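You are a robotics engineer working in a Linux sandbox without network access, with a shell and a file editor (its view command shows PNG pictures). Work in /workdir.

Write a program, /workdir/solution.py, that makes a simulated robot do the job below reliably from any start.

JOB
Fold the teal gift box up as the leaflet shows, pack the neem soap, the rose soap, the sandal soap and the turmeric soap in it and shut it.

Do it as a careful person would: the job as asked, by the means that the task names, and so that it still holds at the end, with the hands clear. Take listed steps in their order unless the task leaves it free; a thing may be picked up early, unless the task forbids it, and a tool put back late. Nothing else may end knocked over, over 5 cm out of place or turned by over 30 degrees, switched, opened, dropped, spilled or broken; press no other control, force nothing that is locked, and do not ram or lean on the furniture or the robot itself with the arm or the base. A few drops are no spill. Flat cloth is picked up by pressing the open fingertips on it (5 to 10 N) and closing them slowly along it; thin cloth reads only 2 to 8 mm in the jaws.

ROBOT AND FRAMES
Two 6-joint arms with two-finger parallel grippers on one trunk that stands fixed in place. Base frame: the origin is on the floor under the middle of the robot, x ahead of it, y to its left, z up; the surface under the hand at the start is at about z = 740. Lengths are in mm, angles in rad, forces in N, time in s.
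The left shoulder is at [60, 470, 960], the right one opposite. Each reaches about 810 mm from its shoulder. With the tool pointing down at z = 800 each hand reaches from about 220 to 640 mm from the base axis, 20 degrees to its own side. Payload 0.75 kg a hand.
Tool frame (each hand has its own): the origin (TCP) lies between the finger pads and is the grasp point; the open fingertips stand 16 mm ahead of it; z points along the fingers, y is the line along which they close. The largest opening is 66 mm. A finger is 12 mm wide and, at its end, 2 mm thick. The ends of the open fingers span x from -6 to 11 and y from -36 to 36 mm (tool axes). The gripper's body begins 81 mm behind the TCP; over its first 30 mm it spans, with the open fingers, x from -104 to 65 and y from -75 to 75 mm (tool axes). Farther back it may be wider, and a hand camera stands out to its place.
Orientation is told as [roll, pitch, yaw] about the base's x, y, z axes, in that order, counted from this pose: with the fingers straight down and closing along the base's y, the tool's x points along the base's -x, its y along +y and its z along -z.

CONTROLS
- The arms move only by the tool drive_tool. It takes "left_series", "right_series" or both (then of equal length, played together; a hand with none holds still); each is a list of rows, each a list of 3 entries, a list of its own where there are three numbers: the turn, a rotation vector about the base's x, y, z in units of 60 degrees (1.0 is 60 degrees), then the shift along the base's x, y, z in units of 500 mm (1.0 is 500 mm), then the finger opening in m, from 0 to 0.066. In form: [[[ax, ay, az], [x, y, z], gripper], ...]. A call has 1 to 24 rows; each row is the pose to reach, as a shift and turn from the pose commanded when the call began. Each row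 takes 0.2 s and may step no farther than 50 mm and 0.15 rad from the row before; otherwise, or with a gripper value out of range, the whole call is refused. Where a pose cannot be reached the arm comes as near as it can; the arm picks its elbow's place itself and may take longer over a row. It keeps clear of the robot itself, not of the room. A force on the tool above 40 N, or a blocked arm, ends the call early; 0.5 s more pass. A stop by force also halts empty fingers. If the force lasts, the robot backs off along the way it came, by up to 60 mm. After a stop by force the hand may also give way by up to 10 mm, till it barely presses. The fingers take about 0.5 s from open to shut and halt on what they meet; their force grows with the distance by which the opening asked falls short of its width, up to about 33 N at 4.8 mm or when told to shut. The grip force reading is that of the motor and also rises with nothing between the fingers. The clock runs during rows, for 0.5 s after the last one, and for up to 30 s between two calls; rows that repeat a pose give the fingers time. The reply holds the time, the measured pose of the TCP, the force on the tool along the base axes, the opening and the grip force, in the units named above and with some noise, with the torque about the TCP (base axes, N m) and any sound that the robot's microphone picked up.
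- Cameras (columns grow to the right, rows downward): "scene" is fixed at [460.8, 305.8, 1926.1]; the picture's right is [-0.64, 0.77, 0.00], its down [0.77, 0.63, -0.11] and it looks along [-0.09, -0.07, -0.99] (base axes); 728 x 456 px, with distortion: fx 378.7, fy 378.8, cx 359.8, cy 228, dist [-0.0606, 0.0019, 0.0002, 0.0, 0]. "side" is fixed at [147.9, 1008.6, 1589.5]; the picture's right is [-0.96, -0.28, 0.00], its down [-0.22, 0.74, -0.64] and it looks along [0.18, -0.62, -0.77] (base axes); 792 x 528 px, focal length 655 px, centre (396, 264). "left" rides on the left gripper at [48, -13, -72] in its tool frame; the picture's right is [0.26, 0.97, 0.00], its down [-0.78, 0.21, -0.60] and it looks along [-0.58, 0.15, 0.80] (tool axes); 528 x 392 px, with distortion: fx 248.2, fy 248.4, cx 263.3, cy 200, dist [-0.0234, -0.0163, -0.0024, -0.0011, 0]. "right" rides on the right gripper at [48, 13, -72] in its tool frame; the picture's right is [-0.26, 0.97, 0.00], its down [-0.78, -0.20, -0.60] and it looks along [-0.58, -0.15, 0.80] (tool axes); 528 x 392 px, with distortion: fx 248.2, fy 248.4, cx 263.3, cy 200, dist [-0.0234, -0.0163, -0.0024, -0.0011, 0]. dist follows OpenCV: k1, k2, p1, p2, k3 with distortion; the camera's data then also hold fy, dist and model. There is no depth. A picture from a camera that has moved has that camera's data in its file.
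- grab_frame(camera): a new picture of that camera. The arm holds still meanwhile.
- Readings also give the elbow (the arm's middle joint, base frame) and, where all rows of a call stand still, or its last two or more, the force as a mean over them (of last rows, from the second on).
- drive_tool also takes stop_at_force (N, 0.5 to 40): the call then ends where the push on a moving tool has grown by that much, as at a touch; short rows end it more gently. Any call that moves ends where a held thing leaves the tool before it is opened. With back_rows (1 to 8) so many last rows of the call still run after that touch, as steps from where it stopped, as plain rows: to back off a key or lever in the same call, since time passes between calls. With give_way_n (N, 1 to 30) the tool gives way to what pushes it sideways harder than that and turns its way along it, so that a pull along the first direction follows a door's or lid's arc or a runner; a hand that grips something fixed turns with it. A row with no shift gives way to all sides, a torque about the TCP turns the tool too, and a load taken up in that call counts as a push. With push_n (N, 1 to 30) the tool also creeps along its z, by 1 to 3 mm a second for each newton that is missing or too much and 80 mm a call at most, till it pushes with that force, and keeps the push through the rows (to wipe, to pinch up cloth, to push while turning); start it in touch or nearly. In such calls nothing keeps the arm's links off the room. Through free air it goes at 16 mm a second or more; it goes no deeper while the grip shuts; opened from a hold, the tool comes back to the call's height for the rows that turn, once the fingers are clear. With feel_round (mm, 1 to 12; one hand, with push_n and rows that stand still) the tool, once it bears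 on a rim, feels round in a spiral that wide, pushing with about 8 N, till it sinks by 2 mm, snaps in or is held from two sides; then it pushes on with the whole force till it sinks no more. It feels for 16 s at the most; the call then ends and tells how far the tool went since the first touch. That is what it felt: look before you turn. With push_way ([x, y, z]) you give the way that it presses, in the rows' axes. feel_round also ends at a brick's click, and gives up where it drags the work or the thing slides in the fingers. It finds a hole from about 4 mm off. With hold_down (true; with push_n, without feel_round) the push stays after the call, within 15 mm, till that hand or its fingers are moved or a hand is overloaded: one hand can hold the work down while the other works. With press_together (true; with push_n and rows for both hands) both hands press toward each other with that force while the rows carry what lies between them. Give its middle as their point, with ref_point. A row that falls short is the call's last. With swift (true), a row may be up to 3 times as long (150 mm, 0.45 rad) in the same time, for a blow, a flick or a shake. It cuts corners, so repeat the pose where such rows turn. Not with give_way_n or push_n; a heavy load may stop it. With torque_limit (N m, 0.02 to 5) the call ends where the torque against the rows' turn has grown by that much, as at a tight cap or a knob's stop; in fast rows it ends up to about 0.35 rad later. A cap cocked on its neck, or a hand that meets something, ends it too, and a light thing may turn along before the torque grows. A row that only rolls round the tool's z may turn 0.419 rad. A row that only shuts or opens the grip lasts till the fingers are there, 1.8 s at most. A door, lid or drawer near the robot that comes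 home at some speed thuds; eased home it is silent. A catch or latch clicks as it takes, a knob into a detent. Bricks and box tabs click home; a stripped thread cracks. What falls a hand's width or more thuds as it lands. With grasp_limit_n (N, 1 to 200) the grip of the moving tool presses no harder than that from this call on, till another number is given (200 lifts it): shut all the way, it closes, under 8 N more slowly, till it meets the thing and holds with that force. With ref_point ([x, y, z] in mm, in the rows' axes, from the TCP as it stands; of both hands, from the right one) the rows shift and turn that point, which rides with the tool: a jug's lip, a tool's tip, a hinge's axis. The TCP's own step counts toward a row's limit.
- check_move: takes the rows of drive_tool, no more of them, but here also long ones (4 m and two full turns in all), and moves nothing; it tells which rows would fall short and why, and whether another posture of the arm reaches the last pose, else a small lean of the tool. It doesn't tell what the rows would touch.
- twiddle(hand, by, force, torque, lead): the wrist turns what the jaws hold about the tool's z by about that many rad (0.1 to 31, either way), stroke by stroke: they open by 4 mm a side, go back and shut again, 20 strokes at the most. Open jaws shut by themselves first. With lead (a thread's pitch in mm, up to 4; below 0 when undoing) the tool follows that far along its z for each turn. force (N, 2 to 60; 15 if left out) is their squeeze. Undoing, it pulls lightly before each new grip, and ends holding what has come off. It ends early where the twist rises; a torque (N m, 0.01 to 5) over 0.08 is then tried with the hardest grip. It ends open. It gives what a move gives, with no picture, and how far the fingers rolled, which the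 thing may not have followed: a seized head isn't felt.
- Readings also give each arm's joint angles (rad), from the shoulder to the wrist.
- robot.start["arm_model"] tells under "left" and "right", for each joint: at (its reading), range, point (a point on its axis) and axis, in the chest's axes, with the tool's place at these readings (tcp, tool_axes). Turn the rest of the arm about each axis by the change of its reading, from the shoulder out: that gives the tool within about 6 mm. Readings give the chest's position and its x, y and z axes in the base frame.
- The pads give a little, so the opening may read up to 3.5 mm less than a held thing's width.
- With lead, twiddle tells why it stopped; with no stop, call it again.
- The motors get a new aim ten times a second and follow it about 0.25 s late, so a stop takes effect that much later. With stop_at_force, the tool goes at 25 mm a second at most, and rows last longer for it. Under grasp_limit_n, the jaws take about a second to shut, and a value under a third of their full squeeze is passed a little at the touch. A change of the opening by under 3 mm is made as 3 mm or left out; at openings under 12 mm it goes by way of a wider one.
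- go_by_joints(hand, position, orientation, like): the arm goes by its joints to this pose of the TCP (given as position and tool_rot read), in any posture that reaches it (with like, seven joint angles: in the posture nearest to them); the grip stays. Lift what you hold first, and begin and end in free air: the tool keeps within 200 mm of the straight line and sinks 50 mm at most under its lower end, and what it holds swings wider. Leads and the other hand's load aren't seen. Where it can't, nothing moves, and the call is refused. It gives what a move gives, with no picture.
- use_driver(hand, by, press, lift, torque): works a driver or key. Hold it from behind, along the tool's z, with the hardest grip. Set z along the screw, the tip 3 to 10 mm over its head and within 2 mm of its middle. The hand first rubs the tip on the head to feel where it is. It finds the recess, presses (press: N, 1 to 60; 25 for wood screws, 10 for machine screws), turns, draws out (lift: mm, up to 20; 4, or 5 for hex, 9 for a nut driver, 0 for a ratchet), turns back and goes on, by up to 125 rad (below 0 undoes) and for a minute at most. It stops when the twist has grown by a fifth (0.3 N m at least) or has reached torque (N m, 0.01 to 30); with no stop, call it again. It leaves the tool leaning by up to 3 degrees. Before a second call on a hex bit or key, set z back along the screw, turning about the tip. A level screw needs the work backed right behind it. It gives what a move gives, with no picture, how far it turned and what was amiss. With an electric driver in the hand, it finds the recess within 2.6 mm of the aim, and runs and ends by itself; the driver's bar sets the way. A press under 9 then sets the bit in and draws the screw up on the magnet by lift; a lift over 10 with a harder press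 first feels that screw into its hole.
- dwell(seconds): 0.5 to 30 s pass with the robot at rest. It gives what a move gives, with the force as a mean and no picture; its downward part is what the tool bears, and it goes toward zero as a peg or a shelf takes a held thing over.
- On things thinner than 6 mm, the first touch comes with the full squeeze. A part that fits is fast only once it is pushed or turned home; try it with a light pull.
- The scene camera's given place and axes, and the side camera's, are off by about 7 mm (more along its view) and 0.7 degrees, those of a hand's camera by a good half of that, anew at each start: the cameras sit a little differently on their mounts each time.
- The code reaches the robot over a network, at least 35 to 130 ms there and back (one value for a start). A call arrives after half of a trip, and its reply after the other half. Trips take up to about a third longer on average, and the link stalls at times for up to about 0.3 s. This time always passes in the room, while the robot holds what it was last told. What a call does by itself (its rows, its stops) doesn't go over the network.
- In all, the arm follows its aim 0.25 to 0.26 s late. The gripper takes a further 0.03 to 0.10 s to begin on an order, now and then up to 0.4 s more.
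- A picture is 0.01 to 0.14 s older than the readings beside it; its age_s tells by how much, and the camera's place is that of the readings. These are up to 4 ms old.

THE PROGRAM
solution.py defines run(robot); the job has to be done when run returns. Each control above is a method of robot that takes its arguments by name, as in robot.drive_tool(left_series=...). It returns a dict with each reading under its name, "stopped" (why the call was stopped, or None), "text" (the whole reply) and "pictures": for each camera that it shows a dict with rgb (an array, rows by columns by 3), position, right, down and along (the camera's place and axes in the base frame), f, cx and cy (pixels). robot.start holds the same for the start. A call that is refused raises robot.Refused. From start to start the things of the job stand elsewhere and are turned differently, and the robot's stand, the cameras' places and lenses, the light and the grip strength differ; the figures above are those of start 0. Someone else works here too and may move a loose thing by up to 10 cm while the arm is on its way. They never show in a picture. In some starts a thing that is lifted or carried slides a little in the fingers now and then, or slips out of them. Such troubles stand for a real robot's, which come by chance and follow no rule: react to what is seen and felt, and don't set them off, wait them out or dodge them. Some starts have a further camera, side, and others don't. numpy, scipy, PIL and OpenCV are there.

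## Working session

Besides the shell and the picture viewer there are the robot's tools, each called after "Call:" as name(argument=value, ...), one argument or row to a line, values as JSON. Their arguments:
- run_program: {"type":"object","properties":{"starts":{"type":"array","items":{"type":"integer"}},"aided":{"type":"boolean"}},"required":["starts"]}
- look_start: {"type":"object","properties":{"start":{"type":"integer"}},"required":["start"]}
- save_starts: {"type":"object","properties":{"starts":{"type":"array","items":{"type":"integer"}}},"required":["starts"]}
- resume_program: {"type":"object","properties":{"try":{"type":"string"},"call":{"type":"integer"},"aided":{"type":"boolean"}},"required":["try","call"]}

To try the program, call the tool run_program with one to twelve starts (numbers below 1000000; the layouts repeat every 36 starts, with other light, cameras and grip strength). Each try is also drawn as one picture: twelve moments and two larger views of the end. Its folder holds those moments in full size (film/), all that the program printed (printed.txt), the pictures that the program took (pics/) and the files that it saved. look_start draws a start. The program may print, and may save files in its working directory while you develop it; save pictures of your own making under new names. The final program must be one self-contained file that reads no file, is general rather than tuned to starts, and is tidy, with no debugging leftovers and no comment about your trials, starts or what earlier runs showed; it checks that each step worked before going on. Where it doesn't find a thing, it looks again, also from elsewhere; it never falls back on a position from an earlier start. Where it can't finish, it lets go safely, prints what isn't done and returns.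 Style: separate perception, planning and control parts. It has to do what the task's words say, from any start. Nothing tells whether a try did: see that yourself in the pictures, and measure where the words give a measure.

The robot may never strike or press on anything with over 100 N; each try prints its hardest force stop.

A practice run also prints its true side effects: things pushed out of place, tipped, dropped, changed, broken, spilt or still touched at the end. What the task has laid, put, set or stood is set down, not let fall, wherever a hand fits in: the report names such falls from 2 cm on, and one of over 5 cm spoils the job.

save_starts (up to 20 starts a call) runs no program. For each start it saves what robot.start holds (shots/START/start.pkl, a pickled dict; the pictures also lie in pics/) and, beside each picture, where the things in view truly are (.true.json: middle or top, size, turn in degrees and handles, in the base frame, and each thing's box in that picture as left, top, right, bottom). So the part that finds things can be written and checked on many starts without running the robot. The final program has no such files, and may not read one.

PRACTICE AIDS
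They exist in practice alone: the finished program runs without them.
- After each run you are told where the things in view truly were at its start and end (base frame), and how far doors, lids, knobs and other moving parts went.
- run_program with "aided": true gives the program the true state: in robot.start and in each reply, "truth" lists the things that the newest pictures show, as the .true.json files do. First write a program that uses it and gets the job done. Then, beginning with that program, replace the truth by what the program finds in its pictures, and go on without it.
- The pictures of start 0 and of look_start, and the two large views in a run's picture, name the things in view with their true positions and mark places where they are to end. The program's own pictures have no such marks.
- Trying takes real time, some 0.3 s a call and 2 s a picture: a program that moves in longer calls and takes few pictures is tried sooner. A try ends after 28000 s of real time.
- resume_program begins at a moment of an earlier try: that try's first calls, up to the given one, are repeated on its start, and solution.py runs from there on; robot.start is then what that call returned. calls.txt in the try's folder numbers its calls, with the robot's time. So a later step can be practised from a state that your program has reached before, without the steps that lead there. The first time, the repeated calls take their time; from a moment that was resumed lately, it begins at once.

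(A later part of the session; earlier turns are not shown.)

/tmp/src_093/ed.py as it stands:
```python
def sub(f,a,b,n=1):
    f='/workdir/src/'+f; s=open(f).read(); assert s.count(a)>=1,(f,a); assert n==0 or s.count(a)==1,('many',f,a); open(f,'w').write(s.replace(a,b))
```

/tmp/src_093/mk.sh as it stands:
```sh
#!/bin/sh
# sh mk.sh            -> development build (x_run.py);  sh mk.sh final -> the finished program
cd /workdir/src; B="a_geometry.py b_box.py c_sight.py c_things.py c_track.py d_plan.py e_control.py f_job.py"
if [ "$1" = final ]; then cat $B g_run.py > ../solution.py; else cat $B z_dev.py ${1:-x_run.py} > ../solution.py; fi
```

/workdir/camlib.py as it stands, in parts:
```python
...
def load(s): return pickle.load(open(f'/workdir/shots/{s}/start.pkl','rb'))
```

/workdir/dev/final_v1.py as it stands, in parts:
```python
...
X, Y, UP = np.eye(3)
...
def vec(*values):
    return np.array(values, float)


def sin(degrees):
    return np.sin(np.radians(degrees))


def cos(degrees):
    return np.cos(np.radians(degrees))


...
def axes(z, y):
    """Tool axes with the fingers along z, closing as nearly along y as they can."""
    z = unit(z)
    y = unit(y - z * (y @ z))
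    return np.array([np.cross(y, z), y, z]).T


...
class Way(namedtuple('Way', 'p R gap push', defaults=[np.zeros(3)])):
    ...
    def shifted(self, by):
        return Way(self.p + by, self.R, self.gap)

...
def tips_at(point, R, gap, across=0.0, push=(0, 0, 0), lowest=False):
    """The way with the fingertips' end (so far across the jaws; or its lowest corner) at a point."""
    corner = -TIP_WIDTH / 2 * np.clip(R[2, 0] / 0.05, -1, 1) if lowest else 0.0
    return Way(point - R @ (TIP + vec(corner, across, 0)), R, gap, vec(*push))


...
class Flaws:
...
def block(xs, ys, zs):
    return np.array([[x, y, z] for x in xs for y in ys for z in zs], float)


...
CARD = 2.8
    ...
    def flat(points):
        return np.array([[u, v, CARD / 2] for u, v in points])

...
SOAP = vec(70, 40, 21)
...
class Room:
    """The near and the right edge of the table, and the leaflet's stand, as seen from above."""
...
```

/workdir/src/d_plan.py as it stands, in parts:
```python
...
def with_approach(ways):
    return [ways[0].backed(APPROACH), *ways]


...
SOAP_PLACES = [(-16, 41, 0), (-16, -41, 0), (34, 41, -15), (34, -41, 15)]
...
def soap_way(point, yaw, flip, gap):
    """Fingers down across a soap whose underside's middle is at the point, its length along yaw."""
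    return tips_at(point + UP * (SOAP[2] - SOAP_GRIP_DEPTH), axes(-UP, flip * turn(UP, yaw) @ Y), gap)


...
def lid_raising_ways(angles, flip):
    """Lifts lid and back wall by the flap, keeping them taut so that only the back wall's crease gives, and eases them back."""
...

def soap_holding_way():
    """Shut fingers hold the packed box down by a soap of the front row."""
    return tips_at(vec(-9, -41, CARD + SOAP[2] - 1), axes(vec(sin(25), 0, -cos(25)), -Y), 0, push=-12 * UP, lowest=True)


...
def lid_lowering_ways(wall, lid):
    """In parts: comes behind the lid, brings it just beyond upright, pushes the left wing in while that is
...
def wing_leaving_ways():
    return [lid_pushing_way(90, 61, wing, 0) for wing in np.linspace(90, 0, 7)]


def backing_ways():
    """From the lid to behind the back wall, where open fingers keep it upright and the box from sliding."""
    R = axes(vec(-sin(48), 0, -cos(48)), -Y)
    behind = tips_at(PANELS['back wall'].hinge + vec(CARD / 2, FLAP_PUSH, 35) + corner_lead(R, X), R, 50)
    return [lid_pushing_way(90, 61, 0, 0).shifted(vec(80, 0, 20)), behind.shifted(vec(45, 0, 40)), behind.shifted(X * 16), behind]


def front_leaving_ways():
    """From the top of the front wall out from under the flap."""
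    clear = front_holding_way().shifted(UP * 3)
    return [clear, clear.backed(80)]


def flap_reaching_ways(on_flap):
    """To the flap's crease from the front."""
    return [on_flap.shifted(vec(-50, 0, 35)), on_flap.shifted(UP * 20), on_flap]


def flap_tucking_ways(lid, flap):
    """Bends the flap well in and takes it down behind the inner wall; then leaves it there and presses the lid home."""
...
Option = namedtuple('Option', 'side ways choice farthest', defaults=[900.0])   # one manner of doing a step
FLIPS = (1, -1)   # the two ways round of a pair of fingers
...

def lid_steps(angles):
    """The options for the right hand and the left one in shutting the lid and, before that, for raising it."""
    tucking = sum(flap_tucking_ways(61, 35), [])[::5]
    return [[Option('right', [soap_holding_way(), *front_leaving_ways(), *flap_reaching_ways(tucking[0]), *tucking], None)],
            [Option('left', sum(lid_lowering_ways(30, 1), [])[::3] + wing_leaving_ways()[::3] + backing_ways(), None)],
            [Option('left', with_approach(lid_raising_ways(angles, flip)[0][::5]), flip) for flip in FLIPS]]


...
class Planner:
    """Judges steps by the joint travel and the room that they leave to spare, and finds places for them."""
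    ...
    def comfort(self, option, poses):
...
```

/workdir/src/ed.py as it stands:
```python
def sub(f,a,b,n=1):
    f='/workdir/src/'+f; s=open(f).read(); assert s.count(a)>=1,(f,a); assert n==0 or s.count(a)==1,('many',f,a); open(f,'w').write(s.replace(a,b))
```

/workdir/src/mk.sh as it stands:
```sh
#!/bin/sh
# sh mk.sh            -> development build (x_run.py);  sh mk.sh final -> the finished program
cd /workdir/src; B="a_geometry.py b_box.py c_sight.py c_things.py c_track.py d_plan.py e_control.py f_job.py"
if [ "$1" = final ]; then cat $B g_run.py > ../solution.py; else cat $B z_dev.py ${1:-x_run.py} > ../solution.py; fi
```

View /tmp/leaf.png

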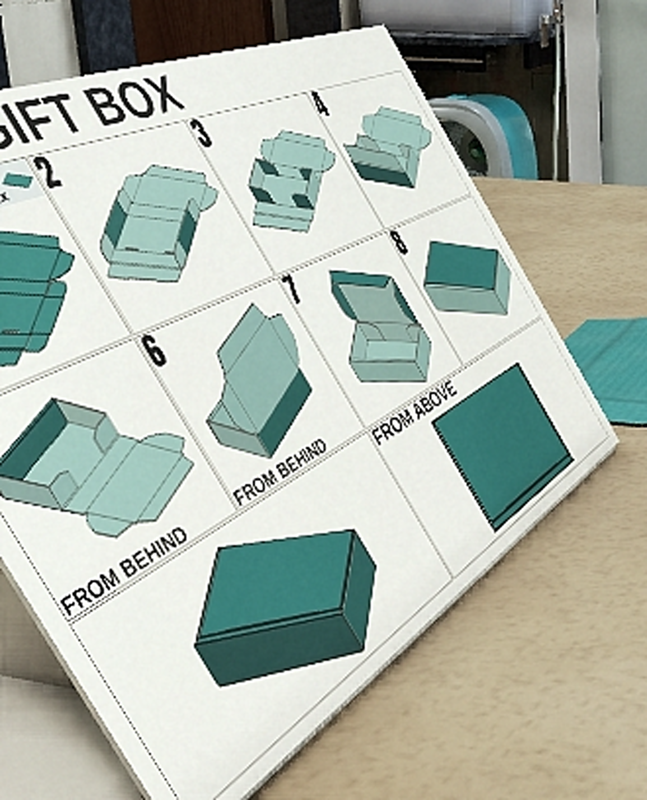

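```bash
cd /workdir; cp -r src dev/src_v1
cd src; PYTHONPATH=. python3 - <<'EOF'
from ed import sub
sub('d_plan.py','''def soap_holding_way():
    """Shut fingers hold the packed box down by a soap of the front row."""
    return tips_at(vec(-9, -41, CARD + SOAP[2] - 1), axes(vec(sin(25), 0, -cos(25)), -Y), 0, push=-12 * UP, lowest=True)
''','''def base_holding_way():
    """Shut fingers hold the empty box down by its base, leaning away from the lid."""
    return tips_at(vec(8, 0, CARD - 0.5), axes(vec(sin(25), 0, -cos(25)), -Y), 0, push=-12 * UP, lowest=True)
''')
sub('d_plan.py','''def lid_steps(angles):
    """The options for the right hand and the left one in shutting the lid and, before that, for raising it."""
    tucking = sum(flap_tucking_ways(61, 35), [])[::5]
    return [[Option('right', [soap_holding_way(), *front_leaving_ways(), *flap_reaching_ways(tucking[0]), *tucking], None)],
            [Option('left', sum(lid_lowering_ways(30, 1), [])[::3] + wing_leaving_ways()[::3] + backing_ways(), None)],
            [Option('left', with_approach(lid_raising_ways(angles, flip)[0][::5]), flip) for flip in FLIPS]]
''','''def back_steps(angles):
    """The options for holding the box down, pushing the back wall upright and, before that, raising it off the table."""
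    return [[Option('right', [base_holding_way(), base_holding_way().shifted(UP * 70)], None)],
            [Option('left', sum(lid_lowering_ways(30, 1)[:2], [])[::2], None)],
            [Option('left', with_approach(lid_raising_ways(angles, flip)[0][::5]), flip) for flip in FLIPS]]


def soap_steps():
    return [[Option('right', [soap_way(vec(u, v + off, CARD), 90, flip, 44)], flip) for flip in FLIPS]
            for u, v, off in SOAP_PLACES]


def lid_steps():
    """The options for the right hand and the left one in shutting the lid."""
    tucking = sum(flap_tucking_ways(61, 35), [])[::5]
    return [[Option('right', [*front_leaving_ways(), *flap_reaching_ways(tucking[0]), *tucking], None)],
            [Option('left', sum(lid_lowering_ways(46, 2), [])[::3] + wing_leaving_ways()[::3] + backing_ways(), None)]]
''')
EOF
sh mk.sh final; cd ..; python3 - <<'EOF'
import sys; sys.path.insert(0,'/workdir')
import numpy as np, pickle, solution as S
kept, room = pickle.load(open('/workdir/runs/103_start47/kept.pkl','rb'))
P=S.Planner(S.Room.__new__(S.Room)); P.room.__dict__.update(room)
ang={**dict.fromkeys(S.CREASES,90.),'back wall':0,'lid':0,'flap':48,'left wing':48}
def ease(steps,poses): return np.array([np.max([P.comfort(o,poses) for o in op],0) for op in steps])
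for yaw in (60,72,85,95):
    print('yaw',yaw,' (back, soap, lid)x100; rows x, cols y',list(range(-60,41,20)))
    for x in (320,340,360,380,400):
        poses=S.block([x],np.arange(-60,41,20),[yaw])
        e=[ease(s,poses).min(0) for s in (S.back_steps(ang),S.soap_steps(),S.lid_steps())]
        print(x,' | '.join(' '.join(f'{max(-9,v[i]*100):3.0f}' for v in e) for i in range(len(poses))))
EOF
for s in 28 29 31 32 34 35 43 46 47 54 55 61; do echo -n "$s: "; awk '/== folding the wings/{f=1} /== putting/{f=0} f' runs/103_start$s/log.txt | grep -E "^  carry \[|^==|slide_tray" | cut -c1-24 | tr '\n' ' ' | sed 's/  */ /g; s/== folding the wings and//; s/slide_tray[^c=]*/T /g'; echo; done
```

```text
yaw 60  (back, soap, lid)x100; rows x, cols y [-60, -40, -20, 0, 20, 40]
320   1  27  -5 |  -4  27  -5 |  -9  27  -9 |  -5  19  -9 |  -2   9  -9 |   0  -9  -9
340   3  35  -1 |   2  29  -2 |  -2  23  -5 |  -6  14  -8 |  -8   1  -9 |  -5  -9  -9
360  -9  31   0 |   8  25  -1 |   4  17  -4 |  -1   7  -6 |  -4  -9  -9 |  -7  -9  -9
380  -9  26  -9 |  -9  19  -3 |   9  10  -2 |   2  -8  -6 |   1  -9  -9 |  -3  -9  -9
400  -9  20  -9 |  -9  12  -9 |  -7  -1  -9 |   2  -9  -5 |   2  -9  -8 |   2  -9  -9
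yaw 72  (back, soap, lid)x100; rows x, cols y [-60, -40, -20, 0, 20, 40]
320   6  28   1 |   2  28   1 |   2  26   1 |   2  18   1 |   2   7   1 |   2  -9   1
340  10  34  10 |   2  28  10 |   2  21  10 |   2  12  10 |   2  -3   6 |   2  -9   3
360   1  30  15 |   2  23  15 |   2  15  14 |   2   4  11 |   2  -9   7 |   2  -9   4
380  -9  25  15 |   2  18  15 |   2   8  15 |   2  -9  12 |   2  -9   8 |   2  -9   5
400  -9  19  11 |  -9  10  16 |   2  -5  16 |   2  -9  13 |   2  -9  10 |   2  -9   7
yaw 85  (back, soap, lid)x100; rows x, cols y [-60, -40, -20, 0, 20, 40]
320  17  32   0 |  19  32   0 |  22  25   0 |  22  17   0 |   6   5   0 |   2  -9   0
340  12  34   9 |   9  28   9 |   9  20   9 |   9  11   9 |   6  -8   9 |   2  -9   9
360   9  30  15 |   2  23  15 |   2  14  15 |   2   2  15 |   2  -9  15 |   2  -9  15
380  -3  25  15 |   2  17  15 |   2   7  15 |   2  -9  15 |   2  -9  15 |   2  -9  15
400  -9  19  22 |   2  10  22 |   2  -8  22 |   2  -9  22 |   2  -9  22 |   2  -9  -9
yaw 95  (back, soap, lid)x100; rows x, cols y [-60, -40, -20, 0, 20, 40]
320  21  34   2 |  21  32   2 |  21  25   2 |  21  17   2 |  21   5   2 |  19  -9   2
340  29  34   9 |  29  28   9 |  23  20   9 |   7  11   9 |   6  -9   9 |   2  -9   9
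360  28  30  15 |  32  23  15 |  22  15  15 |   6   2  15 |   2  -9  15 |   2  -9  15
380  11  25  15 |  35  17  15 |  22   7  15 |   6  -9  15 |   2  -9  15 |   2  -9  -9
400  -9  19  23 |  19  10  23 |  22  -6  23 |   6  -9  19 |   2  -9  -9 |   2  -9  -9
28:  carry [340. -10. 72.] == packing the soaps T == shutting the lid carry [400. 0. 95.] 
29:  carry [350. -10. 112.] carry [350. -10. 112.] carry [340. -10. 72.] == packing the soaps T == shutting the lid 
31:  carry [350. -10. 112.] carry [340. -10. 72.] == packing the soaps T == shutting the lid carry [400. -10. 95.] 
32:  carry [340. -10. 72.] == packing the soaps T == shutting the lid carry [400. 20. 85.] 
34:  carry [340. -10. 72.] == packing the soaps T == shutting the lid carry [390. -20. 105.] 
35:  carry [350. -10. 112.] carry [340. -10. 72.] == packing the soaps T == shutting the lid carry [360. 30. 95.] 
43:  carry [350. -10. 112.] carry [340. -10. 72.] == packing the soaps == shutting the lid carry [360. 30. 90.] 
46:  carry [350. -10. 112.] carry [340. -10. 72.] == packing the soaps == shutting the lid 
47:  carry [350. -10. 112.] carry [340. -10. 72.] == packing the soaps T == shutting the lid carry [400. -20. 95.] 
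54:  carry [350. -10. 112.] carry [340. -10. 72.] == packing the soaps T == shutting the lid carry [400. -10. 95.] 
55:  carry [340. -10. 72.] == packing the soaps == shutting the lid carry [390. -20. 105.] 
61:  carry [350. -10. 112.] carry [340. -10. 72.] == packing the soaps == shutting the lid 
```

```bash
cd /workdir && ls -la src dev | head -80
```

```text
dev:
total 7588
drwxr-xr-x 4 agent agent    4096 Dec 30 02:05 .
drwxr-xr-x 8 agent agent    4096 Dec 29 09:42 ..
-rw-r--r-- 1 agent agent    1386 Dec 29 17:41 brief.py
-rw-r--r-- 1 agent agent  143865 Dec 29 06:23 cal.pkl
-rw-r--r-- 1 agent agent  717014 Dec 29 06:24 cal3.pkl
-rw-r--r-- 1 agent agent    1876 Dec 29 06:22 calfit.py
-rw-r--r-- 1 agent agent    1845 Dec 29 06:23 calfit2.py
-rw-r--r-- 1 agent agent    2561 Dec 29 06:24 calfit3.py
-rw-r--r-- 1 agent agent    2024 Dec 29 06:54 carve.py
-rw-r--r-- 1 agent agent    2079 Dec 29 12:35 colours.py
-rw-r--r-- 1 agent agent    3093 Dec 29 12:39 design.py
-rw-r--r-- 1 agent agent    1858 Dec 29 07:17 e10.py
-rw-r--r-- 1 agent agent    1170 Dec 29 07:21 e11.py
-rw-r--r-- 1 agent agent     568 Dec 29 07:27 e12.py
-rw-r--r-- 1 agent agent     328 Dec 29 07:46 e13.py
-rw-r--r-- 1 agent agent    1390 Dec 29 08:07 e14.py
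-rw-r--r-- 1 agent agent     211 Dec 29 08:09 e15.py
-rw-r--r-- 1 agent agent     977 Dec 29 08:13 e16.py
-rw-r--r-- 1 agent agent     204 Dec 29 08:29 e17.py
-rw-r--r-- 1 agent agent     990 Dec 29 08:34 e18.py
-rw-r--r-- 1 agent agent     502 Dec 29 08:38 e19.py
-rw-r--r-- 1 agent agent    2067 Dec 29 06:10 e2.py
-rw-r--r-- 1 agent agent     375 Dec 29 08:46 e20.py
-rw-r--r-- 1 agent agent     687 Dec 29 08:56 e21.py
-rw-r--r-- 1 agent agent     472 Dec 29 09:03 e22.py
-rw-r--r-- 1 agent agent     521 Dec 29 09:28 e23.py
-rw-r--r-- 1 agent agent     881 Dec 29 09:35 e24.py
-rw-r--r-- 1 agent agent    1175 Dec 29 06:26 e3.py
-rw-r--r-- 1 agent agent    1774 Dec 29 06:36 e4.py
-rw-r--r-- 1 agent agent     839 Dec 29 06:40 e5.py
-rw-r--r-- 1 agent agent    1135 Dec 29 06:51 e6.py
-rw-r--r-- 1 agent agent    1987 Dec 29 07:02 e7.py
-rw-r--r-- 1 agent agent    1399 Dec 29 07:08 e8.py
-rw-r--r-- 1 agent agent    2111 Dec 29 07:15 e9.py
-rw-r--r-- 1 agent agent   99884 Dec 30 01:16 final_v1.py
-rw-r--r-- 1 agent agent    1380 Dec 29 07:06 fitk.py
-rw-r--r-- 1 agent agent    1225 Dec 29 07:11 fitk2.py
-rw-r--r-- 1 agent agent     553 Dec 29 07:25 fitk3.py
-rw-r--r-- 1 agent agent    1923 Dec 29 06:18 fitplay.py
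-rw-r--r-- 1 agent agent    4360 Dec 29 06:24 flatfit.py
-rw-r--r-- 1 agent agent     703 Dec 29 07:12 flex.py
-rw-r--r-- 1 agent agent 2221446 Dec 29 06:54 hull.npy
-rw-r--r-- 1 agent agent    2035 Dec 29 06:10 kin.py
-rw-r--r-- 1 agent agent     553 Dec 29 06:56 lay.py
-rw-r--r-- 1 agent agent    1433 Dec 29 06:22 meas.py
-rw-r--r-- 1 agent agent    2520 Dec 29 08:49 mock.py
-rw-r--r-- 1 agent agent 4234178 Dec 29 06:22 mosaic.npy
-rw-r--r-- 1 agent agent     953 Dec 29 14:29 p0.py
-rw-r--r-- 1 agent agent     512 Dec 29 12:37 p1.py
-rw-r--r-- 1 agent agent     687 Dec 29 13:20 p10.py
-rw-r--r-- 1 agent agent    1610 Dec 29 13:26 p11.py
-rw-r--r-- 1 agent agent    3107 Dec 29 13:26 p12.py
-rw-r--r-- 1 agent agent     449 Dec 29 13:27 p13.py
-rw-r--r-- 1 agent agent    3726 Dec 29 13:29 p14.py
-rw-r--r-- 1 agent agent     676 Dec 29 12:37 p2.py
-rw-r--r-- 1 agent agent     787 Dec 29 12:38 p3.py
-rw-r--r-- 1 agent agent    1095 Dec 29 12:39 p4.py
-rw-r--r-- 1 agent agent    1705 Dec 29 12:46 p5.py
-rw-r--r-- 1 agent agent     995 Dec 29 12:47 p6.py
-rw-r--r-- 1 agent agent     796 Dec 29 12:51 p7.py
-rw-r--r-- 1 agent agent    1160 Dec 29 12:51 p8.py
-rw-r--r-- 1 agent agent    1529 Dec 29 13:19 p9.py
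-rw-r--r-- 1 agent agent     620 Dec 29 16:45 pic.py
-rw-r--r-- 1 agent agent     409 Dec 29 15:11 pl.py
-rw-r--r-- 1 agent agent     686 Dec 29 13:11 q1.py
-rw-r--r-- 1 agent agent     802 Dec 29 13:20 recs.py
-rw-r--r-- 1 agent agent     939 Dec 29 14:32 rehover.py
-rw-r--r-- 1 agent agent    1672 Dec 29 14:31 relook.py
-rw-r--r-- 1 agent agent    2258 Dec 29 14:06 shade_stats.py
-rw-r--r-- 1 agent agent     947 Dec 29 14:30 show_look.py
drwxr-xr-x 2 agent agent    4096 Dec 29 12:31 src_067
drwxr-xr-x 2 agent agent    4096 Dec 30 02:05 src_v1
-rw-r--r-- 1 agent agent     536 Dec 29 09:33 tops.py
-rw-r--r-- 1 agent agent    3707 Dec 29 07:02 x0.py
-rw-r--r-- 1 agent agent    2530 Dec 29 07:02 x1.py
-rw-r--r-- 1 agent agent    8645 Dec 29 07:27 y0.py
-rw-r--r-- 1 agent agent   10352 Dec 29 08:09 y1.py
-rw-r--r-- 1 agent agent   15812 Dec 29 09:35 y2.py
```

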